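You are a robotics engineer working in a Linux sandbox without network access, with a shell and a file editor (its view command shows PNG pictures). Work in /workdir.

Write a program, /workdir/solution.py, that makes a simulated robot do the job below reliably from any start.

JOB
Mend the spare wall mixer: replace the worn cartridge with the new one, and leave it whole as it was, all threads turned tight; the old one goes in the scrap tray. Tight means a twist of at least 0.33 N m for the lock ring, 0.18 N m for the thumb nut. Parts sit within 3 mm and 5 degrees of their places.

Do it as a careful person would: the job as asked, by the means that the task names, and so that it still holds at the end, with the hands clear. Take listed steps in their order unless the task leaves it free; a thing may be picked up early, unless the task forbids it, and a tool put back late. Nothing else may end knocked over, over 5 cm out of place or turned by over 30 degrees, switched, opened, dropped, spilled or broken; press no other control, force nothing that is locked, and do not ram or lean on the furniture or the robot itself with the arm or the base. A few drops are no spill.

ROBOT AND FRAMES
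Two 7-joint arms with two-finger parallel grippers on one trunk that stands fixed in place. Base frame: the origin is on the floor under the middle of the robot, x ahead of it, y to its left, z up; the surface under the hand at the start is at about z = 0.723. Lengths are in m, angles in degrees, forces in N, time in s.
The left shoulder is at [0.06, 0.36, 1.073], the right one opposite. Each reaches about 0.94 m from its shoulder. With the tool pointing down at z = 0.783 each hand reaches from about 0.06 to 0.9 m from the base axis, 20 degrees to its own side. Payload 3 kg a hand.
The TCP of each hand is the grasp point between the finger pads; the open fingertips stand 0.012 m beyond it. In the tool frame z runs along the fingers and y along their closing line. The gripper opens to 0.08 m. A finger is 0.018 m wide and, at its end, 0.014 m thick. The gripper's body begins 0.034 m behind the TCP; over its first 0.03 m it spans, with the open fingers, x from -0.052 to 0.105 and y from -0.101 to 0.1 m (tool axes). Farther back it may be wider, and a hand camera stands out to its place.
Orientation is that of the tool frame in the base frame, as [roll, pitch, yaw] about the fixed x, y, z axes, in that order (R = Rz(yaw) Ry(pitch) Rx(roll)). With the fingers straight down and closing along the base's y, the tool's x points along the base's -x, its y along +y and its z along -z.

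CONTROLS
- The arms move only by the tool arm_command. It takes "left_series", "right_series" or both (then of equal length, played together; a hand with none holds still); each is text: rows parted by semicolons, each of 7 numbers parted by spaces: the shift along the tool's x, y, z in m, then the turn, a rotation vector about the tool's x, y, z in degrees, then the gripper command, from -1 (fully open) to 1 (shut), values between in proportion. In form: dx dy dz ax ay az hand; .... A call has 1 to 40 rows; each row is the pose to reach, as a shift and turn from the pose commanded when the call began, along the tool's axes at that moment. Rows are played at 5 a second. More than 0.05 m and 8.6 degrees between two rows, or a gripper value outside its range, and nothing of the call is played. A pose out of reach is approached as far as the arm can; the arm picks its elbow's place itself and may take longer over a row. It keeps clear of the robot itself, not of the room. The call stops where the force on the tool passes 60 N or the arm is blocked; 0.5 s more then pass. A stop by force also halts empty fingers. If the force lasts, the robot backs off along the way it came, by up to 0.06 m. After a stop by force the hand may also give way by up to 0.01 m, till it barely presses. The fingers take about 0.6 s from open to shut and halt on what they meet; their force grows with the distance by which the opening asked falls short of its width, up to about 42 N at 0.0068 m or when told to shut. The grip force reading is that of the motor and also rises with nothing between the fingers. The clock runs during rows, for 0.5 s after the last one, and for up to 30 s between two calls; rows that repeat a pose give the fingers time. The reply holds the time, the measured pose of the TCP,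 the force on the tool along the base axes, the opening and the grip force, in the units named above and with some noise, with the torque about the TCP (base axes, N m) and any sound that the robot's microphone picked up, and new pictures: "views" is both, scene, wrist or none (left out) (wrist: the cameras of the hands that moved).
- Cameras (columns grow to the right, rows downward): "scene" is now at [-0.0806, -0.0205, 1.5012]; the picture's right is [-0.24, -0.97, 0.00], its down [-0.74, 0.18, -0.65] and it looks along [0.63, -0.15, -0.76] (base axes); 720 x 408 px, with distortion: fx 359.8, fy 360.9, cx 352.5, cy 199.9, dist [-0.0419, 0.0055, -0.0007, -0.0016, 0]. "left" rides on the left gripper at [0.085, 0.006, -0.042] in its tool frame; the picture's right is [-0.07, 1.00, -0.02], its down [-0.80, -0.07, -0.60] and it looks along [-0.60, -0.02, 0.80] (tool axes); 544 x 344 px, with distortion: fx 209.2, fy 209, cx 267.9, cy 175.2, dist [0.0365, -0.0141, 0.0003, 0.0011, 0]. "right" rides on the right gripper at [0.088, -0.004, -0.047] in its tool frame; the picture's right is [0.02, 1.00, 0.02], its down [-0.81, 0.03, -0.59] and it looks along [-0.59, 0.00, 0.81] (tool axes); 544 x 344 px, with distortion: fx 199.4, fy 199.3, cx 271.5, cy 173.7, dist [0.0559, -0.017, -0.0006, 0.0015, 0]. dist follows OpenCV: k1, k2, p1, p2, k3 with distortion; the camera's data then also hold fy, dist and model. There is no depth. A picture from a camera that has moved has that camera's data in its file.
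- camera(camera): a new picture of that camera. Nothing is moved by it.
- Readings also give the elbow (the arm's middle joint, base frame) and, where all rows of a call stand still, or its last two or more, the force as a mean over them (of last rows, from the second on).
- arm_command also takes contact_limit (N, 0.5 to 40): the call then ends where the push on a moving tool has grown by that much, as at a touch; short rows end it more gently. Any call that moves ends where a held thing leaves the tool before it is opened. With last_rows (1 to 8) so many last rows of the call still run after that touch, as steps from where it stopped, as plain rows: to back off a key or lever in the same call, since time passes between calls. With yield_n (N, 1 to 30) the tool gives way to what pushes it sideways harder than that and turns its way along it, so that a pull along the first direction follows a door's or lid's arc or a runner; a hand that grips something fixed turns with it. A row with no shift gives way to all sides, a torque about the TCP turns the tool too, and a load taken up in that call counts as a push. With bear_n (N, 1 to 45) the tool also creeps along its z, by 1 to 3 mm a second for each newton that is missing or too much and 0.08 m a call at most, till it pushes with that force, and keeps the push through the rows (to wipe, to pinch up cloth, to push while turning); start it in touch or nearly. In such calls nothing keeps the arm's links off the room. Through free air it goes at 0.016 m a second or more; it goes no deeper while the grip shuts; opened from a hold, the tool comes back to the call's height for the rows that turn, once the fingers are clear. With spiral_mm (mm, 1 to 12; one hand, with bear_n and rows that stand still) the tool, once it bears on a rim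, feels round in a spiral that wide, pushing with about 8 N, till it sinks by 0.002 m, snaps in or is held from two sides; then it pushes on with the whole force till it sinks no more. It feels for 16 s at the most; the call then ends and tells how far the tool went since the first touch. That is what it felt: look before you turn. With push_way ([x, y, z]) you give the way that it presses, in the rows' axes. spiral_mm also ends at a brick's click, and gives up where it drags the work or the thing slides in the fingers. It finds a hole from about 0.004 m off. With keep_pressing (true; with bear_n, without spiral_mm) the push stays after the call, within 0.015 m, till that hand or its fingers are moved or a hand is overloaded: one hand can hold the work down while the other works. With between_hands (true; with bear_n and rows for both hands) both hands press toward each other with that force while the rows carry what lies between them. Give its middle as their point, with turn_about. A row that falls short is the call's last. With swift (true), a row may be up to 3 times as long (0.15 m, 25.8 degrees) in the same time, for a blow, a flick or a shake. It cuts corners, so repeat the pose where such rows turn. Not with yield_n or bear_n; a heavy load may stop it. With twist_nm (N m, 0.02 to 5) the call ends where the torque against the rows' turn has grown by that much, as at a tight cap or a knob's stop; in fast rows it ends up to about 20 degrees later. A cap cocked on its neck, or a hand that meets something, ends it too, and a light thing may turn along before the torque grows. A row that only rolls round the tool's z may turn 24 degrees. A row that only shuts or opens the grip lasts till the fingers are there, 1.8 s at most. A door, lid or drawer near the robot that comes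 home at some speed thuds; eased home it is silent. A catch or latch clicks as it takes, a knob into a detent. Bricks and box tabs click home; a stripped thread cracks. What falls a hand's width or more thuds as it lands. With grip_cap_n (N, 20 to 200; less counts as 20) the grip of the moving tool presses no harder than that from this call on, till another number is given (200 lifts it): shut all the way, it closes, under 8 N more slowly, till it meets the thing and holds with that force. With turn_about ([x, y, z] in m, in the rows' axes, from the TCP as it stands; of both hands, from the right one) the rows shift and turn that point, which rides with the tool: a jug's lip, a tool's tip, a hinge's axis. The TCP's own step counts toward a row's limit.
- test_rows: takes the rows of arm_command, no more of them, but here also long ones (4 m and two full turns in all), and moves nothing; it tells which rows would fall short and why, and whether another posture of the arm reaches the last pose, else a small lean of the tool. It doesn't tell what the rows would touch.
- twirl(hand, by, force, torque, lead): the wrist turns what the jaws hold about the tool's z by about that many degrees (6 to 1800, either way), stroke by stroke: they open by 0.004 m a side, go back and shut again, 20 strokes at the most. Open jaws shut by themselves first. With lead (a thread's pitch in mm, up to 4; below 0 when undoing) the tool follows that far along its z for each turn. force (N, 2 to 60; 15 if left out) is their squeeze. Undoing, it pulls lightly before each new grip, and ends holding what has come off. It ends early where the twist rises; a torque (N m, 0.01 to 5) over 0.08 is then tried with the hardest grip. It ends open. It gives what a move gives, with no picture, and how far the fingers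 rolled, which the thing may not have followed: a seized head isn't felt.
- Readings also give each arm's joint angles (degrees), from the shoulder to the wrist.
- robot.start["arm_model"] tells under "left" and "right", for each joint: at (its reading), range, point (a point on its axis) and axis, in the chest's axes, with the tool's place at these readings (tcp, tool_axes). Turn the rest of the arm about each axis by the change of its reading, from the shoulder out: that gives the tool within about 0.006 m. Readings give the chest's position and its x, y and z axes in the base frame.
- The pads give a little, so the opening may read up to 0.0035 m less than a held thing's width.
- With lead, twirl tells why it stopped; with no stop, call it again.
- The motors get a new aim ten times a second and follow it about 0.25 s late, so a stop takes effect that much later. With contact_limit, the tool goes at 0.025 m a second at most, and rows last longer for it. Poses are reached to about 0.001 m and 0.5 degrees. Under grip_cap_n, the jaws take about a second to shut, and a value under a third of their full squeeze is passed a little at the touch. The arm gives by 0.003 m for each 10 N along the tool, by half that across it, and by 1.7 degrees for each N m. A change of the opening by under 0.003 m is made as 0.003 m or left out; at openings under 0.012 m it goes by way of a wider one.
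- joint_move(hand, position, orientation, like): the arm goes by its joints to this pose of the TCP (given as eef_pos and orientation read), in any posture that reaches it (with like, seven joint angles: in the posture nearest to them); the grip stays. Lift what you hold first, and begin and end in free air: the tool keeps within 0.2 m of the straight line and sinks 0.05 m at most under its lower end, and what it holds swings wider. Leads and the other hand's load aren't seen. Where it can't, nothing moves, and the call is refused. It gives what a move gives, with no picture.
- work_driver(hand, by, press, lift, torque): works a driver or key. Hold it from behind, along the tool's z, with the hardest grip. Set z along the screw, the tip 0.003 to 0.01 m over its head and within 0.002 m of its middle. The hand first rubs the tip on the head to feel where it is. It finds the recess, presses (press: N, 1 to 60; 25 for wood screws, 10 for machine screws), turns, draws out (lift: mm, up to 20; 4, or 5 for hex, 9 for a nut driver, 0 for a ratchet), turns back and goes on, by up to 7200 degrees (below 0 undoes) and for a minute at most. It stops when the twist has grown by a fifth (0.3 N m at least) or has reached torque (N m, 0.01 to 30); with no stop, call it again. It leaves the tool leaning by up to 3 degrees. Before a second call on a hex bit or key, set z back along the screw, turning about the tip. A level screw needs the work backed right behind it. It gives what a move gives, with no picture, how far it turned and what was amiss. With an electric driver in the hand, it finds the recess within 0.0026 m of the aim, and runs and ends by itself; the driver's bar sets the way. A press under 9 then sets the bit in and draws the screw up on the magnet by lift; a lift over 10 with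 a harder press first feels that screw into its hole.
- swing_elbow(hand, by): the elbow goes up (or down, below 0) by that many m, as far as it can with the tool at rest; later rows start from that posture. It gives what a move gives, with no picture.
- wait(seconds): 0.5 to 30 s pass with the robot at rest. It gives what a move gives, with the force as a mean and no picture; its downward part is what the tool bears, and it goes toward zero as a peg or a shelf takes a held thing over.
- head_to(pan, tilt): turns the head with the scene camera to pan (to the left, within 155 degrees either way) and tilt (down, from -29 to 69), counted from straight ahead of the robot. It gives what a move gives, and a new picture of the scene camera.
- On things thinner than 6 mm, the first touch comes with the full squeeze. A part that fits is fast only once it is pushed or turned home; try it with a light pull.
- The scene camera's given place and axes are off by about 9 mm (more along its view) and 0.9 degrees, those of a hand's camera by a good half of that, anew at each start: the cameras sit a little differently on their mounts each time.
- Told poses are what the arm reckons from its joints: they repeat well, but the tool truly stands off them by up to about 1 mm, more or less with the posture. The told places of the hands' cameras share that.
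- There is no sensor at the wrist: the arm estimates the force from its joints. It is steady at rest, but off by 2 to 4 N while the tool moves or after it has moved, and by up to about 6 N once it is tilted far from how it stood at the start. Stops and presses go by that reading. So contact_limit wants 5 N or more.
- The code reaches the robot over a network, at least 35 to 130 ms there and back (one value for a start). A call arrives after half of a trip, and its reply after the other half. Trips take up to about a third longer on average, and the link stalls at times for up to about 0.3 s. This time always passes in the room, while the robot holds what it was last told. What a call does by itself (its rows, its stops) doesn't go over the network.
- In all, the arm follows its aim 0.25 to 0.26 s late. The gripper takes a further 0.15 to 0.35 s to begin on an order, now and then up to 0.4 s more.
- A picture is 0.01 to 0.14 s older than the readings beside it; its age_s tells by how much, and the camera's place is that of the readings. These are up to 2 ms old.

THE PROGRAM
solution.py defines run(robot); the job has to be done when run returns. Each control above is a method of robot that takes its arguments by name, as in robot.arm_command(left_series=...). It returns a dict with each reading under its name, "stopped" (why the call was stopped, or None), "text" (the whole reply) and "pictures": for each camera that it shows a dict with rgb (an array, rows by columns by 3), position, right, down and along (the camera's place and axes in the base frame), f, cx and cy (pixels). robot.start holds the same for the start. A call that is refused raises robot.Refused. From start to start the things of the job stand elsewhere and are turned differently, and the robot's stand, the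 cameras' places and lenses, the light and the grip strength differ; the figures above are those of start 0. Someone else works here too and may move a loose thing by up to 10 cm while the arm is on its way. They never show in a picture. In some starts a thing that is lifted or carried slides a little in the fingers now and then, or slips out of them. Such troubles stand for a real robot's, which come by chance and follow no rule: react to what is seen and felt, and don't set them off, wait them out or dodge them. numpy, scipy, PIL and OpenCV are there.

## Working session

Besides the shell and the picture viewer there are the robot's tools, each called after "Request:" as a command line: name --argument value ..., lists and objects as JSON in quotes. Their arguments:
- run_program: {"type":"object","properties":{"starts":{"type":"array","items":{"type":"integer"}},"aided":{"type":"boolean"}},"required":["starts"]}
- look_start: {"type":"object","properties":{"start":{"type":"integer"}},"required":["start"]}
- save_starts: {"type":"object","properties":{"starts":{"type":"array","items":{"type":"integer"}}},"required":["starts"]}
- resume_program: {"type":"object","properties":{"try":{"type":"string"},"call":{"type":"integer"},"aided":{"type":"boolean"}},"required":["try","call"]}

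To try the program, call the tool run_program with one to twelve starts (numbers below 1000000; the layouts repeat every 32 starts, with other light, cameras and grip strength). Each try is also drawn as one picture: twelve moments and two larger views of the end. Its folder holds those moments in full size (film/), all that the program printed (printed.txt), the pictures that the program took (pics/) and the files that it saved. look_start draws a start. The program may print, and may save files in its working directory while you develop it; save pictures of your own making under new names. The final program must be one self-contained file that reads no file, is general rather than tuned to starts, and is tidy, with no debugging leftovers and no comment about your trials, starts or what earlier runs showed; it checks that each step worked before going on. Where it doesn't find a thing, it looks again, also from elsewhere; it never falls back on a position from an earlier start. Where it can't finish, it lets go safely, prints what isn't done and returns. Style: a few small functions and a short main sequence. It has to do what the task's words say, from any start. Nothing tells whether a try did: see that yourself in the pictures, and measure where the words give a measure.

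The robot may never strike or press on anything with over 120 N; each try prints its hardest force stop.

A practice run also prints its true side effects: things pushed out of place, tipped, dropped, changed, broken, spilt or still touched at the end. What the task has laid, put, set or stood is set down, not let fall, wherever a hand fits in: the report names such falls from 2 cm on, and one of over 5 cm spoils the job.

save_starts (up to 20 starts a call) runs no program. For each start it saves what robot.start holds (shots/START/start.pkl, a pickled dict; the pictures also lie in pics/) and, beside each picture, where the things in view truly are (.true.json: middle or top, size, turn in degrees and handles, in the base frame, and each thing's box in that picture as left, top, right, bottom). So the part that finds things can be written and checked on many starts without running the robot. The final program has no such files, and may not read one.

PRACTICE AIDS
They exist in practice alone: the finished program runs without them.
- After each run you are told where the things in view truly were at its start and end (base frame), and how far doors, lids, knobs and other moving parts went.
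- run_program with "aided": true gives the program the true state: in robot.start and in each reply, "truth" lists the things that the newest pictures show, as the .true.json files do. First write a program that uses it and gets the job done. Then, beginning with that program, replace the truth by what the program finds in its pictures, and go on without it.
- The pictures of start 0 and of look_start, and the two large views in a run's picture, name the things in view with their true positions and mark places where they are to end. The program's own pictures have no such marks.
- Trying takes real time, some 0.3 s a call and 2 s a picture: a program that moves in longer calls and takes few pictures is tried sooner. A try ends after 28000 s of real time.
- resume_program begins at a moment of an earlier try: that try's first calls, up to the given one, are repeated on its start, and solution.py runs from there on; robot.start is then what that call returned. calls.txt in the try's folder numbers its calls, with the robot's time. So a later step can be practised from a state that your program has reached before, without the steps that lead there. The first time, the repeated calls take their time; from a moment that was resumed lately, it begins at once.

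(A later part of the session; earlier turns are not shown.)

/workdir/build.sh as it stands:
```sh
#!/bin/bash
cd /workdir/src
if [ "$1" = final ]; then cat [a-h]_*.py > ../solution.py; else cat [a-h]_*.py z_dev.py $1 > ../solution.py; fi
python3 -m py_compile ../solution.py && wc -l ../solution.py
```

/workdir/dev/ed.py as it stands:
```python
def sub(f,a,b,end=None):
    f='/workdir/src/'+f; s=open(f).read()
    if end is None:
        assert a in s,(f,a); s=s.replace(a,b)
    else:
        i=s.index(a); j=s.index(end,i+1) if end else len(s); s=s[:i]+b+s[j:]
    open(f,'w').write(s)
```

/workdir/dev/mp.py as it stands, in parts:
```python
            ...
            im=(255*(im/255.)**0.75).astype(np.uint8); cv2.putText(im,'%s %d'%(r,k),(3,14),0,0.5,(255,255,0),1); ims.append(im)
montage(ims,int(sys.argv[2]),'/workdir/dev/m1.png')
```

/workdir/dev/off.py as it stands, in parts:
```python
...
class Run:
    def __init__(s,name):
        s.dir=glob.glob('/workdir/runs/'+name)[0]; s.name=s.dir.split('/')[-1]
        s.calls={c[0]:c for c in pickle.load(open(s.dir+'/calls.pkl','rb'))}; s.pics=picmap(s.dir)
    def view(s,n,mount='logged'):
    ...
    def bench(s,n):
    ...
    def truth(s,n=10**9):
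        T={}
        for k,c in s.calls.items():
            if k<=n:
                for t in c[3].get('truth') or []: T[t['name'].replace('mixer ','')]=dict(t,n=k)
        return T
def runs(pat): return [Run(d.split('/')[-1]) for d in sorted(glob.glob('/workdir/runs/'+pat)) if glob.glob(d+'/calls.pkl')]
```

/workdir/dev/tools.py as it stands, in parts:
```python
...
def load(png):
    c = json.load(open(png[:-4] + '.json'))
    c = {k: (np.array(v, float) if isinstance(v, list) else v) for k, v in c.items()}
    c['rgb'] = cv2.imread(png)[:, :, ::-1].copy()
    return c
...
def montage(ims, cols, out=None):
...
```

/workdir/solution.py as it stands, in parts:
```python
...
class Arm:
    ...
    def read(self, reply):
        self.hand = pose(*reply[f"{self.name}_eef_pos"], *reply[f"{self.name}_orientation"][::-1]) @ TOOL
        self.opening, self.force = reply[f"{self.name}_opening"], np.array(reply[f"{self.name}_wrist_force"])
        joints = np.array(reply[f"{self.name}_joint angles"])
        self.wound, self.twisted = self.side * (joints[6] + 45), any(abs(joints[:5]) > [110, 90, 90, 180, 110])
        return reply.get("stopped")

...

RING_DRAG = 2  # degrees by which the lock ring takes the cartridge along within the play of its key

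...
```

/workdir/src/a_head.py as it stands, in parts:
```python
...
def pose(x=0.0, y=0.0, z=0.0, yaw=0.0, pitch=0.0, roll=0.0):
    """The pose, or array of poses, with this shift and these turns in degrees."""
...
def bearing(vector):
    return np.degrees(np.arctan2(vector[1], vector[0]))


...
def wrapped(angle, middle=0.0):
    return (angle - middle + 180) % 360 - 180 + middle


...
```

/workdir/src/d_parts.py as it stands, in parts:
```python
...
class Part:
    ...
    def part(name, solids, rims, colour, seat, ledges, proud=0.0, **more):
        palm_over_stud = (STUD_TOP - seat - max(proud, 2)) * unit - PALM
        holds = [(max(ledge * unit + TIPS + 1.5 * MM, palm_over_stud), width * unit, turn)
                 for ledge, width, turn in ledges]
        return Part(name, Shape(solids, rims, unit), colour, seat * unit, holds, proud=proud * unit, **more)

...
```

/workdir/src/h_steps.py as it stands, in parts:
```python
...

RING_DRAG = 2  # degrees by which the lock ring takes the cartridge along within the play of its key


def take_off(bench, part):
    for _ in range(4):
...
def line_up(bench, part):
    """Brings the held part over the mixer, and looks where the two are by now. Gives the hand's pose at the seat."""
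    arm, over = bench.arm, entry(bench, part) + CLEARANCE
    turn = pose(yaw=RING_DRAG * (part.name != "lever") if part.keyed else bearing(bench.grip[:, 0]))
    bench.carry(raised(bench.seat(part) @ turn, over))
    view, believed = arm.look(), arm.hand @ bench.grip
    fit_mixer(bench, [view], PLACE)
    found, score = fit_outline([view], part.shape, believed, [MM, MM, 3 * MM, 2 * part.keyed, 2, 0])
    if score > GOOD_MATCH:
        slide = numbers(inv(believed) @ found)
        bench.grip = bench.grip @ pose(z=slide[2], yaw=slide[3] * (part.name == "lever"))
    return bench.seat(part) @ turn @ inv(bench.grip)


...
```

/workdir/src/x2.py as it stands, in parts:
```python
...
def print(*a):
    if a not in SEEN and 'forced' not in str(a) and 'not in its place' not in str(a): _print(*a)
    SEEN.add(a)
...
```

Request:
run_program --starts '[220,200,201,202,203,204,205,206,207,208,209,210]' --aided true

```text
start 220: the program ran to its end; ended at 1488 s after 670 calls; force stops 0; side effects: none; picture: runs/060_start220/film.png
truly, at the start (base frame, m): new cartridge middle [0.774, -0.18, 0.749], turned 163.0 degrees; cover sleeve middle [0.696, 0.009, 0.8], turned -96.0 degrees; mixer lever middle [0.661, 0.012, 0.827], turned -96.0 degrees; thumb nut middle [0.696, 0.009, 0.849], turned 1.0 degrees; scrap top [0.651, -0.323, 0.715], turned -99.0 degrees; scrap tray middle [0.651, -0.323, 0.725], turned -99.0 degrees
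truly, at the end (base frame, m): cover sleeve middle [0.696, 0.009, 0.8], turned -96.0 degrees; mixer lever middle [0.662, 0.011, 0.828], turned -95.0 degrees; thumb nut middle [0.696, 0.009, 0.848], turned -35.0 degrees; worn cartridge middle [0.642, -0.322, 0.753], turned -98.0 degrees; scrap top [0.651, -0.323, 0.715], turned -99.0 degrees
Setback: the part slipped out of the fingers.
The mixer is mended, and the worn cartridge is in the scrap tray.
calls 670 time 1488.4 cpu 69

start 200: the program ran to its end; ended at 1478 s after 583 calls; force stops 0; side effects: none; picture: runs/060_start200/film.png
truly, at the start (base frame, m): new cartridge middle [0.697, -0.316, 0.77], turned -172.0 degrees; cover sleeve middle [0.73, -0.136, 0.826], turned -105.0 degrees; mixer lever middle [0.693, -0.126, 0.857], turned -105.0 degrees; thumb nut middle [0.73, -0.136, 0.878], turned -105.0 degrees; scrap top [0.725, -0.424, 0.733], turned -100.0 degrees; scrap tray middle [0.725, -0.424, 0.742], turned -100.0 degrees
truly, at the end (base frame, m): new cartridge middle [0.728, -0.135, 0.839], turned -101.0 degrees; cover sleeve middle [0.731, -0.136, 0.826], turned -105.0 degrees; mixer lever middle [0.693, -0.128, 0.857], turned -102.0 degrees; thumb nut middle [0.73, -0.136, 0.878], turned -174.0 degrees; worn cartridge middle [0.72, -0.424, 0.774], turned -101.0 degrees; scrap top [0.725, -0.424, 0.733], turned -100.0 degrees
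The mixer is mended, and the worn cartridge is in the scrap tray.
calls 583 time 1478.2 cpu 67

start 201: the program ran to its end; ended at 1424 s after 604 calls; force stops 0; side effects: none; picture: runs/060_start201/film.png
truly, at the start (base frame, m): new cartridge middle [0.554, 0.141, 0.757], turned 0.0 degrees; cover sleeve middle [0.725, 0.175, 0.807], turned -92.0 degrees; mixer lever middle [0.691, 0.176, 0.834], turned -92.0 degrees; thumb nut middle [0.725, 0.175, 0.854], turned -160.0 degrees; scrap top [0.708, -0.158, 0.724], turned -88.0 degrees
truly, at the end (base frame, m): cover sleeve middle [0.725, 0.174, 0.807], turned -91.0 degrees; mixer lever middle [0.691, 0.174, 0.835], turned -90.0 degrees; thumb nut middle [0.725, 0.175, 0.853], turned -3.0 degrees; worn cartridge middle [0.703, -0.159, 0.761], turned -102.0 degrees; scrap top [0.708, -0.158, 0.724], turned -88.0 degrees
The mixer is mended, and the worn cartridge is in the scrap tray.
calls 604 time 1424.4 cpu 69

start 202: the program ran to its end; ended at 1342 s after 558 calls; force stops 0; side effects: none; picture: runs/060_start202/film.png
truly, at the start (base frame, m): new cartridge middle [0.546, 0.136, 0.761], turned -23.0 degrees; cover sleeve middle [0.643, 0.294, 0.817], turned -82.0 degrees; mixer lever middle [0.605, 0.289, 0.847], turned -82.0 degrees; thumb nut middle [0.643, 0.294, 0.868], turned -82.0 degrees; scrap top [0.709, -0.052, 0.723], turned -68.0 degrees; scrap tray middle [0.709, -0.052, 0.733], turned -68.0 degrees
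truly, at the end (base frame, m): cover sleeve middle [0.644, 0.294, 0.817], turned -82.0 degrees; mixer lever middle [0.606, 0.288, 0.847], turned -81.0 degrees; thumb nut middle [0.643, 0.294, 0.868], turned -36.0 degrees; worn cartridge middle [0.705, -0.054, 0.765], turned -83.0 degrees; scrap top [0.709, -0.052, 0.723], turned -68.0 degrees
The mixer is mended, and the worn cartridge is in the scrap tray.
calls 558 time 1341.9 cpu 69

start 203: the program ran to its end; ended at 1429 s after 572 calls; force stops 0; side effects: none; picture: runs/060_start203/film.png
truly, at the start (base frame, m): new cartridge middle [0.682, 0.214, 0.749], turned -8.0 degrees; cover sleeve middle [0.751, 0.349, 0.8], turned -75.0 degrees; mixer lever middle [0.717, 0.34, 0.828], turned -75.0 degrees; thumb nut middle [0.751, 0.349, 0.848], turned 51.0 degrees; scrap top [0.769, 0.096, 0.716], turned 26.0 degrees; scrap tray middle [0.769, 0.096, 0.725], turned 26.0 degrees
truly, at the end (base frame, m): cover sleeve middle [0.752, 0.35, 0.8], turned -76.0 degrees; mixer lever middle [0.718, 0.34, 0.828], turned -76.0 degrees; thumb nut middle [0.751, 0.349, 0.847], turned -84.0 degrees; worn cartridge middle [0.766, 0.094, 0.753], turned -79.0 degrees; scrap top [0.769, 0.096, 0.716], turned 26.0 degrees
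The mixer is mended, and the worn cartridge is in the scrap tray.
calls 572 time 1428.7 cpu 68

start 204: the program ran to its end; ended at 1454 s after 608 calls; force stops 0; side effects: none; picture: runs/060_start204/film.png
truly, at the start (base frame, m): new cartridge middle [0.491, 0.239, 0.75], turned 11.0 degrees; cover sleeve middle [0.669, 0.349, 0.805], turned -76.0 degrees; mixer lever middle [0.633, 0.34, 0.834], turned -76.0 degrees; thumb nut middle [0.669, 0.349, 0.854], turned -76.0 degrees; scrap top [0.736, 0.099, 0.714], turned -74.0 degrees; scrap tray middle [0.736, 0.099, 0.724], turned -74.0 degrees
truly, at the end (base frame, m): cover sleeve middle [0.669, 0.349, 0.804], turned -76.0 degrees; mixer lever middle [0.633, 0.339, 0.834], turned -75.0 degrees; thumb nut middle [0.669, 0.349, 0.854], turned 12.0 degrees; worn cartridge middle [0.734, 0.098, 0.754], turned -74.0 degrees; scrap top [0.736, 0.099, 0.714], turned -74.0 degrees
The mixer is mended, and the worn cartridge is in the scrap tray.
calls 608 time 1454.4 cpu 70

start 205: the program ran to its end; ended at 1482 s after 609 calls; force stops 0; side effects: none; picture: runs/060_start205/film.png
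truly, at the start (base frame, m): new cartridge middle [0.614, 0.33, 0.755], turned 130.0 degrees; cover sleeve middle [0.735, 0.24, 0.811], turned -89.0 degrees; mixer lever middle [0.696, 0.239, 0.841], turned -89.0 degrees; thumb nut middle [0.735, 0.24, 0.863], turned 177.0 degrees; scrap top [0.745, -0.067, 0.718], turned -102.0 degrees
truly, at the end (base frame, m): cover sleeve middle [0.735, 0.24, 0.811], turned -73.0 degrees; mixer lever middle [0.697, 0.238, 0.842], turned -86.0 degrees; thumb nut middle [0.735, 0.24, 0.863], turned 3.0 degrees; worn cartridge middle [0.74, -0.066, 0.759], turned -87.0 degrees; scrap top [0.745, -0.067, 0.718], turned -102.0 degrees
The mixer is mended, and the worn cartridge is in the scrap tray.
calls 609 time 1482.2 cpu 72

start 206: the program ran to its end; ended at 1544 s after 675 calls; force stops 0; side effects: none; picture: runs/060_start206/film.png
truly, at the start (base frame, m): new cartridge middle [0.71, -0.13, 0.76], turned -47.0 degrees; cover sleeve middle [0.721, 0.106, 0.815], turned -87.0 degrees; mixer lever middle [0.684, 0.103, 0.845], turned -87.0 degrees; thumb nut middle [0.721, 0.106, 0.865], turned -87.0 degrees; scrap top [0.737, -0.222, 0.724], turned -86.0 degrees; scrap tray middle [0.737, -0.222, 0.733], turned -86.0 degrees
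truly, at the end (base frame, m): cover sleeve middle [0.722, 0.105, 0.815], turned -87.0 degrees; mixer lever middle [0.685, 0.103, 0.845], turned -86.0 degrees; thumb nut middle [0.721, 0.106, 0.865], turned -4.0 degrees; worn cartridge middle [0.729, -0.222, 0.764], turned -86.0 degrees; scrap top [0.737, -0.222, 0.724], turned -86.0 degrees
The mixer is mended, and the worn cartridge is in the scrap tray.
calls 675 time 1543.9 cpu 76

start 207: the program ran to its end; ended at 1334 s after 569 calls; force stops 0; side effects: none; picture: runs/060_start207/film.png
truly, at the start (base frame, m): new cartridge middle [0.733, 0.009, 0.764], turned -67.0 degrees; cover sleeve middle [0.622, 0.172, 0.818], turned -80.0 degrees; mixer lever middle [0.586, 0.165, 0.845], turned -80.0 degrees; thumb nut middle [0.622, 0.172, 0.869], turned 133.0 degrees; scrap top [0.621, -0.121, 0.729], turned -139.0 degrees; scrap tray middle [0.621, -0.121, 0.739], turned -139.0 degrees; leaflet middle [0.875, 0.127, 0.854], turned -81.0 degrees
truly, at the end (base frame, m): cover sleeve middle [0.622, 0.171, 0.818], turned -80.0 degrees; mixer lever middle [0.587, 0.164, 0.847], turned -78.0 degrees; thumb nut middle [0.622, 0.172, 0.867], turned 167.0 degrees; worn cartridge middle [0.621, -0.121, 0.768], turned -80.0 degrees; scrap top [0.621, -0.121, 0.729], turned -139.0 degrees
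The mixer is mended, and the worn cartridge is in the scrap tray.
calls 569 time 1333.9 cpu 65

start 208: the program ran to its end; ended at 1205 s after 549 calls; force stops 0; side effects: none; picture: runs/060_start208/film.png
truly, at the start (base frame, m): new cartridge middle [0.644, -0.005, 0.752], turned -106.0 degrees; cover sleeve middle [0.687, 0.232, 0.802], turned -77.0 degrees; mixer lever middle [0.653, 0.224, 0.828], turned -77.0 degrees; thumb nut middle [0.687, 0.232, 0.849], turned -94.0 degrees; scrap top [0.752, 0.02, 0.719], turned -9.0 degrees; scrap tray middle [0.752, 0.02, 0.728], turned -9.0 degrees
truly, at the end (base frame, m): cover sleeve middle [0.687, 0.231, 0.802], turned -77.0 degrees; mixer lever middle [0.654, 0.223, 0.829], turned -75.0 degrees; thumb nut middle [0.687, 0.232, 0.848], turned 80.0 degrees; worn cartridge middle [0.748, 0.019, 0.756], turned -82.0 degrees; scrap top [0.752, 0.02, 0.719], turned -9.0 degrees
The mixer is mended, and the worn cartridge is in the scrap tray.
calls 549 time 1205.1 cpu 62

start 209: the program ran to its end; ended at 1464 s after 600 calls; force stops 0; side effects: none; picture: runs/060_start209/film.png
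truly, at the start (base frame, m): new cartridge middle [0.534, -0.05, 0.769], turned -109.0 degrees; cover sleeve middle [0.694, 0.078, 0.821], turned -100.0 degrees; mixer lever middle [0.658, 0.084, 0.85], turned -100.0 degrees; thumb nut middle [0.694, 0.078, 0.87], turned -12.0 degrees; scrap top [0.676, -0.234, 0.734], turned 124.0 degrees; scrap tray middle [0.676, -0.234, 0.744], turned 124.0 degrees
truly, at the end (base frame, m): cover sleeve middle [0.694, 0.077, 0.821], turned -101.0 degrees; mixer lever middle [0.659, 0.083, 0.85], turned -100.0 degrees; thumb nut middle [0.694, 0.078, 0.87], turned -57.0 degrees; worn cartridge middle [0.673, -0.232, 0.773], turned -117.0 degrees; scrap top [0.676, -0.234, 0.734], turned 124.0 degrees
The mixer is mended, and the worn cartridge is in the scrap tray.
calls 600 time 1463.5 cpu 66

start 210: the program ran to its end; ended at 1333 s after 551 calls; force stops 1, the hardest at 60 N; side effects: none; picture: runs/060_start210/film.png
truly, at the start (base frame, m): new cartridge middle [0.661, 0.05, 0.756], turned -57.0 degrees; cover sleeve middle [0.631, 0.216, 0.812], turned -85.0 degrees; mixer lever middle [0.592, 0.213, 0.843], turned -85.0 degrees; thumb nut middle [0.631, 0.216, 0.864], turned -12.0 degrees; scrap top [0.539, -0.016, 0.719], turned -90.0 degrees; scrap tray middle [0.539, -0.016, 0.729], turned -90.0 degrees
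truly, at the end (base frame, m): cover sleeve middle [0.631, 0.215, 0.812], turned -86.0 degrees; mixer lever middle [0.593, 0.213, 0.843], turned -86.0 degrees; thumb nut middle [0.631, 0.216, 0.864], turned 13.0 degrees; worn cartridge middle [0.536, -0.017, 0.76], turned -90.0 degrees; scrap top [0.54, -0.016, 0.719], turned -90.0 degrees
The mixer is mended, and the worn cartridge is in the scrap tray.
calls 551 time 1332.6 cpu 65
```

```bash
cd /workdir/dev; cat > t.py <<'E'
from off import *
R=[]
for r in runs('054*')+runs('059*')+runs('060*')+runs('053*'):
    first={}
    for k,c in r.calls.items():
        for t in c[3].get('truth') or []: first.setdefault(t['name'].replace('mixer ',''),t)
    T=r.truth(); y0=first['lever']['yaw']
    if norm(np.subtract(T['lever']['centre'],first['lever']['centre']))>0.01: continue
    b=r.calls[100][4]
    R.append([wrapped(T['lever']['yaw']-y0),wrapped(T['new cartridge']['yaw']-y0),T['lever']['tilt'],wrapped(bearing(b['mixer'][:,0])-90-y0)])
R=np.array(R); print(R.T.round(1)); print(R.mean(0),R.std(0),np.corrcoef(R.T[:2])[0,1])
E
python3 t.py
```

```text
[[ 1.   2.  -1.   1.   0.  -1.   0.   2.   1.   0.   0.   1.   1.   2.   1.   0.  -1.   1.   0.   0.  -1.   0.   1.   3.   2.   1.  -1.   1.   3.   1.   2.   2.   0.  -1.   1.  -1.   2.   1.   2.
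   0.   2.   1. ]
 [ 3.   2.   0.   3.   0.   0.   1.   3.   2.   1.   1.   2.   2.   3.   1.   0.   0.   2.   2.   1.   1.   0.   1.   4.   3.   2.   1.   3.   3.   2.   3.   3.   1.   0.   2.   0.   3.   2.   3.
   1.   2.   2. ]
 [ 0.   0.   0.   0.   0.   0.   0.   0.   0.   0.   0.   0.   0.   0.   0.   0.   0.   0.   0.   0.   0.   0.   0.   0.   0.   0.   0.   0.   0.   0.   0.   0.   0.   0.   0.   0.   0.   0.   0.
   0.   0.   0. ]
 [ 0.5  0.4  0.2  0.  -0.3  0.2 -0.4 -0.1 -0.4 -0.2  0.1 -0.   0.1  0.4  0.  -0.3 -0.3  0.3 -0.   0.3 -0.3 -0.3 -0.2  0.3 -0.   0.4 -0.3 -0.2  0.4  0.2  0.4  0.1 -0.5 -0.3 -0.1  0.2  0.4 -0.4 -0.4
   0.1  0.1 -0.1]]
[0.74 1.69 0.   0.  ] [1.11 1.12 0.   0.28] 0.8677225619995107
```

```bash
cd /workdir/dev; cat > t.py <<'E'
from off import *
import re,collections
by=collections.defaultdict(list)
for d in sorted(glob.glob('/workdir/runs/0[2-6]*/calls.pkl')):
    try:
        calls=pickle.load(open(d,'rb')); first={}; seq=[]
        for c in calls:
            for t in c[3].get('truth') or []:
                first.setdefault(t['name'],t)
                if t['name']=='new cartridge' and 'cover sleeve' in first and norm(np.subtract(t['centre'],first['cover sleeve']['centre']))<0.016: seq.append(wrapped(t['yaw']-first['mixer lever']['yaw']))
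        if len(seq)>5: by[d.split('/')[-2][:3]+str('RING_DRAG' in open(d.replace('calls.pkl','solution.py')).read())].append('%d>%d'%(seq[0],seq[-1]))
    except Exception as e: pass
for k,v in by.items(): print(k,' '.join(v))
E
python3 t.py
```

```text
022False 0>0 0>-1 -1>-1 1>-8
024False 0>0 1>1
026False 1>1 -1>-1 0>0 0>0 0>-1 1>0 0>-1 0>-1 0>0 0>0 0>0
027False 1>1 0>-1 0>-1 1>1 1>1 0>0 0>0 0>-1 0>0 0>-1 0>0
028False 0>-1 0>0 0>0 -1>-1
029False 1>1 0>0 0>0 1>1 0>1 0>0 0>0
030False 1>1 0>0 0>0 0>-1 0>0
031False 0>0 0>-1 0>1 0>0
032False -1>3 0>4 1>3 0>3 1>2 1>2
036False 0>0 0>-1 0>0 0>-1 0>0 -1>-2 1>-1 0>0 0>1 1>-2 0>-1
041True 3>1 2>1 2>1 2>2 2>0 2>2 2>2 2>2 2>2 2>0 2>2 3>3
042True 2>3 2>0 2>0 2>1 2>1 2>-1 3>4 2>1 2>0 2>4 1>-1 3>3
043True 2>5 2>2 3>4 1>2 2>2 3>3 2>1 2>1
045True 2>2
047True 2>3 3>2 2>3 2>1 2>2
048True 2>1 2>2 2>1 2>2
049True 0>0
052True 2>1 2>2 1>1 2>1 2>2 2>2
053True 2>0 3>3 2>2 2>3 2>1 2>2 2>2
054True 2>3 3>2 1>0 3>3 2>0 2>0 2>1 2>3 1>2 2>1 2>1 2>2
056True 1>0
059True 2>2 3>3 3>1 1>0 2>0 2>2 2>2 2>1 2>3 1>1 2>0 2>1
060True 2>4 2>3 2>2 1>1 2>3 2>3 2>2 2>3 2>3 2>1 1>0 1>2
```

```bash
cd /workdir/dev; cat > e.py <<'E'
from ed import sub
sub('h_steps.py', """RING_DRAG = 2  # degrees by which the lock ring takes the cartridge along within the play of its key


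""", "")
sub('h_steps.py', """pose(yaw=RING_DRAG * (part.name != "lever") if part.keyed else bearing(bench.grip[:, 0]))""", """pose(yaw=0 if part.keyed else bearing(bench.grip[:, 0]))""")
E
python3 e.py; cd ..; ./build.sh; sed -n 1,8p src/h_steps.py
```

```text
1468 ../solution.py
# ---------------------------------------------------------------- the job

def take_off(bench, part):
    for _ in range(4):
        locate(bench, part)
        if not bench.on_mixer(part):
            return
        park(bench, part, bench.arms[:1])
```

Request:
run_program --starts '[211,213,214,215,216,217,218,219,221,223,224,225]' --aided true

```text
start 211: the simulator could not run this start; take another

start 213: the simulator could not run this start; take another

start 214: the simulator could not run this start; take another

start 215: the simulator could not run this start; take another

start 216: the simulator could not run this start; take another

start 217: the program ran to its end; ended at 1291 s after 555 calls; force stops 0; side effects: none; picture: runs/061_start217/film.png
truly, at the start (base frame, m): new cartridge middle [0.626, -0.218, 0.747], turned -156.0 degrees; cover sleeve middle [0.651, -0.023, 0.795], turned -101.0 degrees; mixer lever middle [0.618, -0.016, 0.822], turned -101.0 degrees; thumb nut middle [0.651, -0.023, 0.841], turned 99.0 degrees; scrap top [0.499, -0.191, 0.715], turned -177.0 degrees; scrap tray middle [0.499, -0.191, 0.724], turned -177.0 degrees; leaflet middle [0.906, -0.191, 0.848], turned -103.0 degrees
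truly, at the end (base frame, m): new cartridge middle [0.65, -0.022, 0.806], turned -104.0 degrees; cover sleeve middle [0.652, -0.023, 0.795], turned -102.0 degrees; mixer lever middle [0.619, -0.014, 0.822], turned -104.0 degrees; thumb nut middle [0.651, -0.023, 0.84], turned -79.0 degrees; worn cartridge middle [0.496, -0.191, 0.751], turned -102.0 degrees; scrap top [0.5, -0.191, 0.715], turned -177.0 degrees
The mixer is mended, and the worn cartridge is in the scrap tray.
calls 555 time 1290.9 cpu 62

start 218: the simulator could not run this start; take another

start 219: the simulator could not run this start; take another

start 221: the simulator could not run this start; take another

start 223: the program ran to its end; ended at 1329 s after 579 calls; force stops 0; side effects: none; picture: runs/061_start223/film.png
truly, at the start (base frame, m): new cartridge middle [0.747, -0.013, 0.756], turned -103.0 degrees; cover sleeve middle [0.662, 0.155, 0.807], turned -93.0 degrees; mixer lever middle [0.626, 0.157, 0.833], turned -93.0 degrees; thumb nut middle [0.662, 0.155, 0.855], turned 36.0 degrees; scrap top [0.634, -0.156, 0.722], turned -75.0 degrees; scrap tray middle [0.634, -0.156, 0.732], turned -75.0 degrees; leaflet middle [0.955, 0.064, 0.844], turned -101.0 degrees
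truly, at the end (base frame, m): cover sleeve middle [0.661, 0.155, 0.807], turned -93.0 degrees; mixer lever middle [0.627, 0.159, 0.834], turned -96.0 degrees; thumb nut middle [0.662, 0.155, 0.853], turned -67.0 degrees; worn cartridge middle [0.632, -0.157, 0.76], turned -90.0 degrees; scrap top [0.634, -0.156, 0.722], turned -75.0 degrees
The mixer is mended, and the worn cartridge is in the scrap tray.
calls 579 time 1328.8 cpu 69

start 224: the simulator could not run this start; take another

start 225: the simulator could not run this start; take another
```

```bash
cd /workdir; df -h /workdir /tmp | cat; du -sh runs shots dev; free -m; ps aux --sort=-rss | head -5 | cut -c1-200; ls -d runs/061*; ls runs/061_start211 2>/dev/null
```

```text
Filesystem      Size  Used Avail Use% Mounted on
/dev/vda        252G   12G   70G  15% /
/dev/vda        252G   12G   70G  15% /
9.5G	runs
312M	shots
220M	dev
               total        used        free      shared  buff/cache   available
Mem:            3983         400        3526          13         348        3582
Swap:              0           0           0
USER       PID %CPU %MEM    VSZ   RSS TTY      STAT START   TIME COMMAND
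root         1  0.6  0.3  66752 14240 ?        S<Ll Jan04   8:59 /process_api --firecracker-init --addr 0.0.0.0:2024 --max-ws-buffer-size 32768 --block-local-connections --log-vsock-port 5002 --contro
agent      449  0.0  0.1   6164  5116 ?        Ss   Jan04   0:01 bash /dev/fd/3
agent    18285  0.0  0.1   7112  4224 ?        R    19:13   0:00 ps aux --sort=-rss
runs/061_start211
runs/061_start213
runs/061_start214
runs/061_start215
runs/061_start216
runs/061_start217
runs/061_start218
runs/061_start219
runs/061_start221
runs/061_start223
runs/061_start224
runs/061_start225
calls.pkl
fits0.jpg
fits1.jpg
log.txt
pics
printed.txt
solution.py
```

```bash
cd /workdir; for d in runs/061*; do echo "$d: $(ls $d | tr '\n' ' ') | $(tr '\n' ' ' < $d/printed.txt | cut -c1-200)"; done; tail -8 runs/061_start211/log.txt | cut -c1-160
```

```text
runs/061_start211: calls.pkl fits0.jpg fits1.jpg log.txt pics printed.txt solution.py  | The mixer is mended, and the worn cartridge is in the scrap tray. calls 568 time 1339.8 cpu 63 
runs/061_start213: pics printed.txt solution.py  | Setback: the part slipped out of the fingers. Setback: the left arm falls short. Setback: the part slipped out of the fingers. Setback: the part slipped out of the fingers. Setback: the part slipped o
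runs/061_start214: pics printed.txt solution.py  | 
runs/061_start215: pics printed.txt solution.py  | 
runs/061_start216: pics printed.txt solution.py  | 
runs/061_start217: calls.pkl calls.txt film film.png fits0.jpg fits1.jpg log.txt pics printed.txt solution.py  | The mixer is mended, and the worn cartridge is in the scrap tray. calls 555 time 1290.9 cpu 62 
runs/061_start218: pics printed.txt solution.py  | Setback: the part slipped out of the fingers. Setback: the part slipped out of the fingers. 
runs/061_start219: pics printed.txt solution.py  | Setback: the part slipped out of the fingers. 
runs/061_start221: pics printed.txt solution.py  | 
runs/061_start223: calls.pkl calls.txt film film.png fits0.jpg fits1.jpg fits2.jpg log.txt pics printed.txt solution.py  | The mixer is mended, and the worn cartridge is in the scrap tray. calls 579 time 1328.8 cpu 69 
runs/061_start224: pics printed.txt solution.py  | Setback: the part slipped out of the fingers. 
runs/061_start225: pics printed.txt solution.py  | Setback: the part slipped out of the fingers. Setback: the part slipped out of the fingers. 
 566 1329.2 fit_outline -> lever x3 0.12 at [  3.4   3.2  19.5 -84.6   0.    0. ] tilt 0 TRUE@566 [-34.6   0.7 105.8] yaw -0 tilt 0 
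 566 1329.2 measure -> MEASURED lever [  0.   -0.1 104.   -0.    0.8   0.7] tilt 1 TRUE@566 [-34.6   0.7 105.8] yaw -0 tilt 0 (5s)
 568 1339.8 END thumb nut seat 125.2 TRUE@568 [ -0.4   0.3 125.8] yaw 162 tilt 0
 568 1339.8 END lever seat 104.9 TRUE@568 [-34.6   0.7 105.8] yaw -0 tilt 0
 568 1339.8 END cover sleeve seat 71.4 TRUE@568 [-0.4  0.3 71.8] yaw 1 tilt 0
 568 1339.8 END lock ring seat 74.2 TRUE@428 [-0.4  0.3 73.8] yaw -155 tilt 0
 568 1339.8 END worn cartridge seat 62.5 TRUE@568 [   5.9 -342.1    4.8] yaw 5 tilt 0
 568 1339.8 END new cartridge seat 62.5 TRUE@568 [-2.6  0.8 61.8] yaw 1 tilt 0
```

```bash
cd /workdir/dev; cat ../runs/061_start213/printed.txt; ls ../runs/061_start213/pics | wc -l; cat > e.py <<'E'
from ed import sub
sub('h_steps.py', """def take_off(bench, part):""", """RING_DRAG = 1  # degrees by which the lock ring takes the cartridge along within the play of its key


def take_off(bench, part):""")
sub('h_steps.py', """pose(yaw=0 if part.keyed else""", """pose(yaw=RING_DRAG * (part.name != "lever") if part.keyed else""")
E
python3 e.py; cd ..; ./build.sh
```

```text
Setback: the part slipped out of the fingers.
Setback: the left arm falls short.
Setback: the part slipped out of the fingers.
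Setback: the part slipped out of the fingers.
Setback: the part slipped out of the fingers.
Setback: the part slipped out of the fingers.
Setback: the part slipped out of the fingers.
270
1471 ../solution.py
```

Request:
run_program --starts '[213,214,215,216,218,219,221,224,225]' --aided true

```text
start 213: the program ran to its end; ended at 1493 s after 644 calls; force stops 0; side effects: none; picture: runs/062_start213/film.png
truly, at the start (base frame, m): new cartridge middle [0.709, -0.032, 0.755], turned 44.0 degrees; cover sleeve middle [0.708, 0.144, 0.812], turned -83.0 degrees; mixer lever middle [0.67, 0.14, 0.842], turned -83.0 degrees; thumb nut middle [0.708, 0.144, 0.863], turned -83.0 degrees; scrap top [0.739, -0.19, 0.718], turned -102.0 degrees; scrap tray middle [0.739, -0.19, 0.728], turned -102.0 degrees; leaflet middle [0.968, 0.237, 0.849], turned -78.0 degrees
truly, at the end (base frame, m): cover sleeve middle [0.708, 0.144, 0.811], turned -83.0 degrees; mixer lever middle [0.671, 0.139, 0.842], turned -83.0 degrees; thumb nut middle [0.708, 0.144, 0.863], turned 86.0 degrees; worn cartridge middle [0.731, -0.189, 0.759], turned -102.0 degrees; scrap top [0.739, -0.19, 0.718], turned -102.0 degrees
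The mixer is mended, and the worn cartridge is in the scrap tray.
calls 644 time 1492.6 cpu 67

start 214: the program ran to its end; ended at 1536 s after 653 calls; force stops 0; side effects: none; picture: runs/062_start214/film.png
truly, at the start (base frame, m): new cartridge middle [0.787, -0.174, 0.752], turned 101.0 degrees; cover sleeve middle [0.743, 0.025, 0.803], turned -99.0 degrees; mixer lever middle [0.708, 0.03, 0.832], turned -99.0 degrees; thumb nut middle [0.743, 0.025, 0.851], turned -99.0 degrees; scrap top [0.702, -0.318, 0.718], turned -108.0 degrees
truly, at the end (base frame, m): cover sleeve middle [0.743, 0.025, 0.803], turned -100.0 degrees; mixer lever middle [0.709, 0.03, 0.832], turned -100.0 degrees; thumb nut middle [0.743, 0.025, 0.851], turned 152.0 degrees; worn cartridge middle [0.697, -0.317, 0.756], turned -94.0 degrees; scrap top [0.702, -0.318, 0.718], turned -108.0 degrees
The mixer is mended, and the worn cartridge is in the scrap tray.
calls 653 time 1536.1 cpu 66

start 215: the program ran to its end; ended at 1572 s after 646 calls; force stops 0; side effects: none; picture: runs/062_start215/film.png
truly, at the start (base frame, m): new cartridge middle [0.791, -0.183, 0.756], turned -166.0 degrees; cover sleeve middle [0.734, 0.081, 0.806], turned -95.0 degrees; mixer lever middle [0.7, 0.084, 0.832], turned -95.0 degrees; thumb nut middle [0.734, 0.081, 0.853], turned 16.0 degrees; scrap top [0.621, -0.107, 0.723], turned 98.0 degrees; scrap tray middle [0.621, -0.107, 0.732], turned 98.0 degrees
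truly, at the end (base frame, m): cover sleeve middle [0.735, 0.081, 0.806], turned -94.0 degrees; mixer lever middle [0.701, 0.085, 0.833], turned -96.0 degrees; thumb nut middle [0.734, 0.081, 0.852], turned 40.0 degrees; worn cartridge middle [0.618, -0.107, 0.76], turned -97.0 degrees; scrap top [0.622, -0.108, 0.723], turned 98.0 degrees
The mixer is mended, and the worn cartridge is in the scrap tray.
calls 646 time 1572.2 cpu 71

start 216: the program ran to its end; ended at 1472 s after 625 calls; force stops 0; side effects: none; picture: runs/062_start216/film.png
truly, at the start (base frame, m): new cartridge middle [0.657, 0.033, 0.764], turned -43.0 degrees; cover sleeve middle [0.772, 0.154, 0.813], turned -94.0 degrees; mixer lever middle [0.738, 0.156, 0.838], turned -94.0 degrees; thumb nut middle [0.772, 0.154, 0.859], turned 57.0 degrees; scrap top [0.788, -0.1, 0.731], turned 53.0 degrees; scrap tray middle [0.788, -0.1, 0.741], turned 53.0 degrees
truly, at the end (base frame, m): cover sleeve middle [0.772, 0.154, 0.813], turned -94.0 degrees; mixer lever middle [0.739, 0.156, 0.84], turned -94.0 degrees; thumb nut middle [0.772, 0.154, 0.858], turned 86.0 degrees; worn cartridge middle [0.782, -0.1, 0.767], turned -96.0 degrees; scrap top [0.788, -0.1, 0.731], turned 53.0 degrees
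The mixer is mended, and the worn cartridge is in the scrap tray.
calls 625 time 1472.2 cpu 63

start 218: the program ran to its end; ended at 1345 s after 573 calls; force stops 0; side effects: none; picture: runs/062_start218/film.png
truly, at the start (base frame, m): new cartridge middle [0.764, 0.061, 0.771], turned 20.0 degrees; cover sleeve middle [0.615, 0.178, 0.826], turned -88.0 degrees; mixer lever middle [0.577, 0.177, 0.856], turned -88.0 degrees; thumb nut middle [0.615, 0.178, 0.878], turned 178.0 degrees; scrap top [0.62, -0.163, 0.733], turned -91.0 degrees; scrap tray middle [0.62, -0.163, 0.743], turned -91.0 degrees
truly, at the end (base frame, m): cover sleeve middle [0.615, 0.178, 0.826], turned -89.0 degrees; mixer lever middle [0.577, 0.178, 0.857], turned -90.0 degrees; thumb nut middle [0.615, 0.178, 0.877], turned 143.0 degrees; worn cartridge middle [0.616, -0.162, 0.774], turned -90.0 degrees; scrap top [0.62, -0.163, 0.733], turned -91.0 degrees
The mixer is mended, and the worn cartridge is in the scrap tray.
calls 573 time 1344.8 cpu 71

start 219: the program ran to its end; ended at 1641 s after 686 calls; force stops 0; side effects: none; picture: runs/062_start219/film.png
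truly, at the start (base frame, m): new cartridge middle [0.588, 0.01, 0.757], turned -158.0 degrees; cover sleeve middle [0.71, 0.145, 0.813], turned -96.0 degrees; mixer lever middle [0.672, 0.149, 0.843], turned -96.0 degrees; thumb nut middle [0.71, 0.145, 0.866], turned 107.0 degrees; scrap top [0.743, -0.103, 0.72], turned 169.0 degrees; scrap tray middle [0.743, -0.103, 0.729], turned 169.0 degrees
truly, at the end (base frame, m): cover sleeve middle [0.711, 0.145, 0.813], turned -96.0 degrees; mixer lever middle [0.672, 0.148, 0.844], turned -95.0 degrees; thumb nut middle [0.71, 0.145, 0.865], turned 82.0 degrees; worn cartridge middle [0.736, -0.104, 0.761], turned -101.0 degrees; scrap top [0.743, -0.103, 0.72], turned 169.0 degrees
Setback: the part slipped out of the fingers.
Setback: the part slipped out of the fingers.
The mixer is mended, and the worn cartridge is in the scrap tray.
calls 686 time 1641.4 cpu 78

start 221: the program ran to its end; ended at 1491 s after 616 calls; force stops 0; side effects: none; picture: runs/062_start221/film.png
truly, at the start (base frame, m): new cartridge middle [0.564, 0.012, 0.765], turned -146.0 degrees; cover sleeve middle [0.715, 0.097, 0.815], turned -94.0 degrees; mixer lever middle [0.681, 0.099, 0.841], turned -94.0 degrees; thumb nut middle [0.715, 0.097, 0.862], turned -30.0 degrees; scrap top [0.708, -0.245, 0.732], turned -86.0 degrees; scrap tray middle [0.708, -0.245, 0.742], turned -86.0 degrees
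truly, at the end (base frame, m): cover sleeve middle [0.715, 0.096, 0.815], turned -94.0 degrees; mixer lever middle [0.681, 0.098, 0.843], turned -93.0 degrees; thumb nut middle [0.715, 0.097, 0.861], turned 38.0 degrees; worn cartridge middle [0.701, -0.244, 0.769], turned -116.0 degrees; scrap top [0.708, -0.245, 0.732], turned -86.0 degrees
The mixer is mended, and the worn cartridge is in the scrap tray.
calls 616 time 1491.2 cpu 64

start 224: the program ran to its end; ended at 1445 s after 637 calls; force stops 0; side effects: none; picture: runs/062_start224/film.png
truly, at the start (base frame, m): new cartridge middle [0.553, -0.01, 0.76], turned -176.0 degrees; cover sleeve middle [0.647, 0.049, 0.81], turned -96.0 degrees; mixer lever middle [0.612, 0.053, 0.837], turned -96.0 degrees; thumb nut middle [0.647, 0.049, 0.857], turned 34.0 degrees; scrap top [0.615, -0.297, 0.727], turned -96.0 degrees; scrap tray middle [0.615, -0.297, 0.737], turned -96.0 degrees
truly, at the end (base frame, m): cover sleeve middle [0.647, 0.05, 0.81], turned -96.0 degrees; mixer lever middle [0.613, 0.053, 0.838], turned -97.0 degrees; thumb nut middle [0.647, 0.049, 0.856], turned 119.0 degrees; worn cartridge middle [0.609, -0.296, 0.764], turned -126.0 degrees; scrap top [0.615, -0.297, 0.727], turned -96.0 degrees
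Setback: the part slid down in the fingers.
The mixer is mended, and the worn cartridge is in the scrap tray.
calls 637 time 1445.2 cpu 63

start 225: the program ran to its end; ended at 1562 s after 659 calls; force stops 0; side effects: none; picture: runs/062_start225/film.png
truly, at the start (base frame, m): new cartridge middle [0.764, -0.144, 0.767], turned -176.0 degrees; cover sleeve middle [0.711, 0.023, 0.823], turned -102.0 degrees; mixer lever middle [0.674, 0.031, 0.852], turned -102.0 degrees; thumb nut middle [0.711, 0.023, 0.876], turned 26.0 degrees; scrap top [0.588, -0.141, 0.73], turned 125.0 degrees; scrap tray middle [0.588, -0.141, 0.74], turned 125.0 degrees
truly, at the end (base frame, m): cover sleeve middle [0.712, 0.024, 0.823], turned -102.0 degrees; mixer lever middle [0.675, 0.031, 0.854], turned -103.0 degrees; thumb nut middle [0.711, 0.023, 0.874], turned -167.0 degrees; worn cartridge middle [0.586, -0.14, 0.771], turned -100.0 degrees; scrap top [0.588, -0.141, 0.73], turned 125.0 degrees
Setback: the part slipped out of the fingers.
The mixer is mended, and the worn cartridge is in the scrap tray.
calls 659 time 1561.7 cpu 69
```

```bash
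cd /workdir/dev; cat > t.py <<'E'
from tools import *
fs=sorted(glob.glob('/workdir/runs/061_start213/pics/*.png')); print(len(fs), fs[-1])
ims=[]
for f in fs[23::2]:
    im=cv2.imread(f)[...,::-1][::-1,::-1]; im=cv2.resize(im,(218,138),interpolation=cv2.INTER_AREA); im=(255*(im/255.)**0.75).astype(np.uint8)
    cv2.putText(im,f.split('/')[-1][:5],(3,14),0,0.5,(255,255,0),1); ims.append(im)
montage(ims,8,'/workdir/dev/m1.png')
E
python3 t.py
```

```text
135 /workdir/runs/061_start213/pics/709_left.png
```

View /workdir/dev/m1.png

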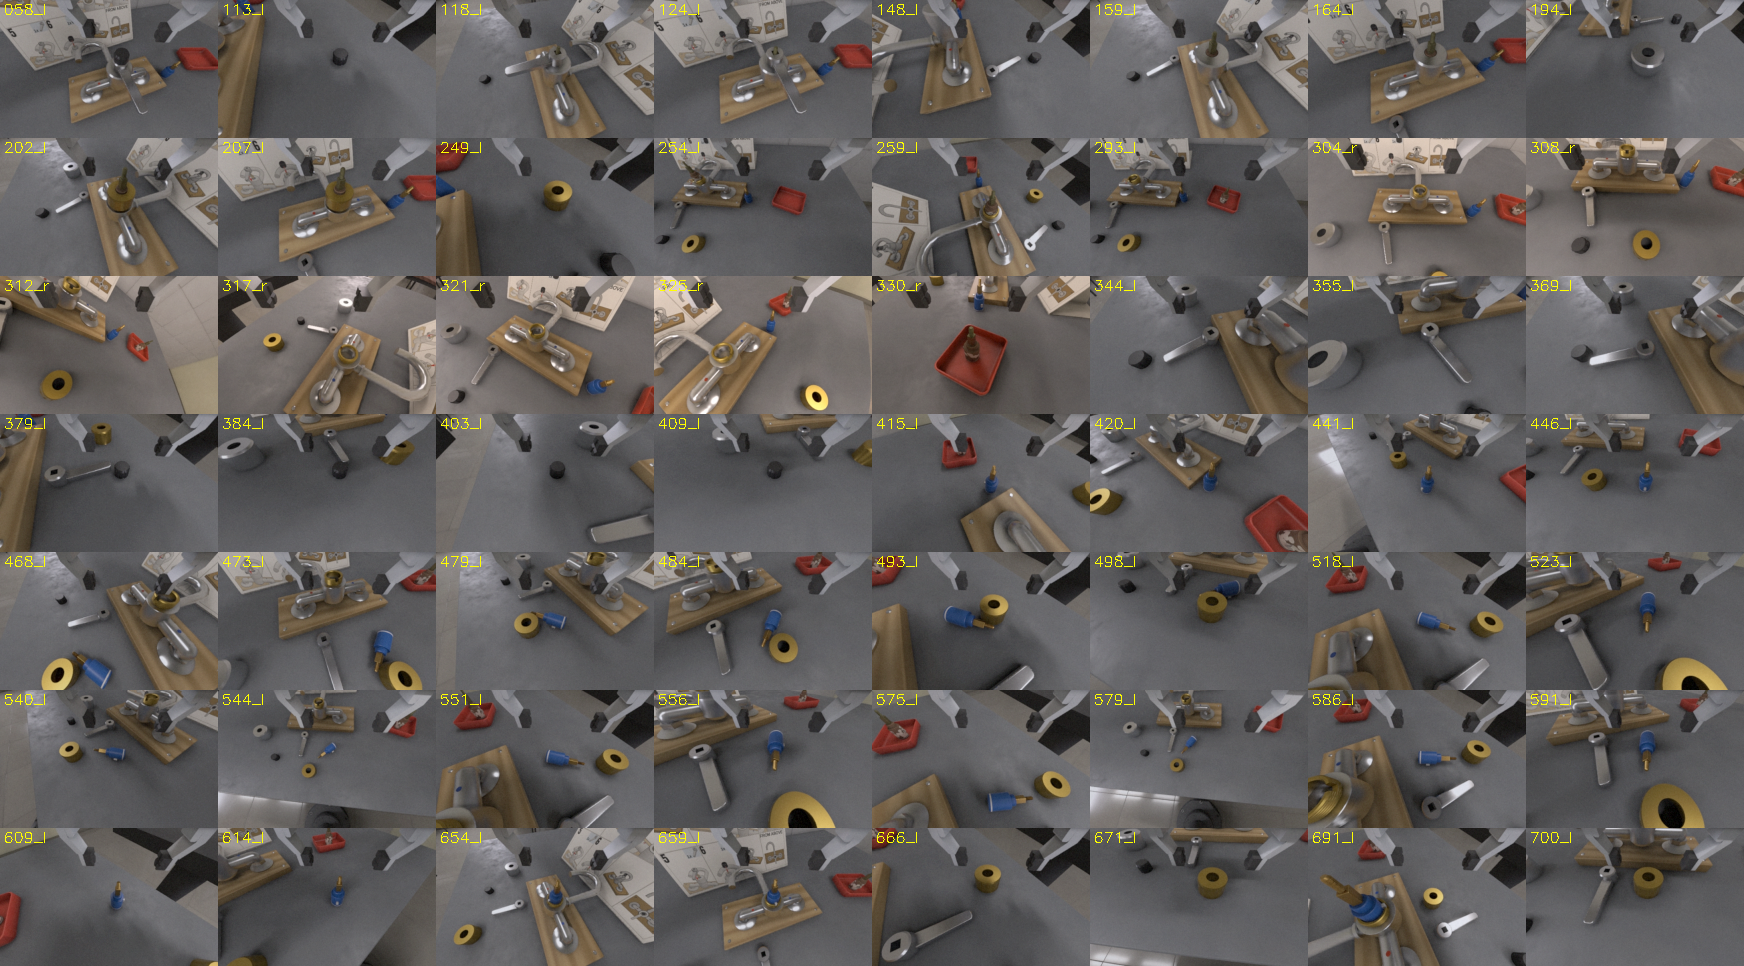

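```bash
cd /workdir; ./build.sh final; awk 'length>120{print FILENAME": "FNR": "length}' solution.py; cp solution.py dev/final_v3.py
```

```text
1357 ../solution.py
```

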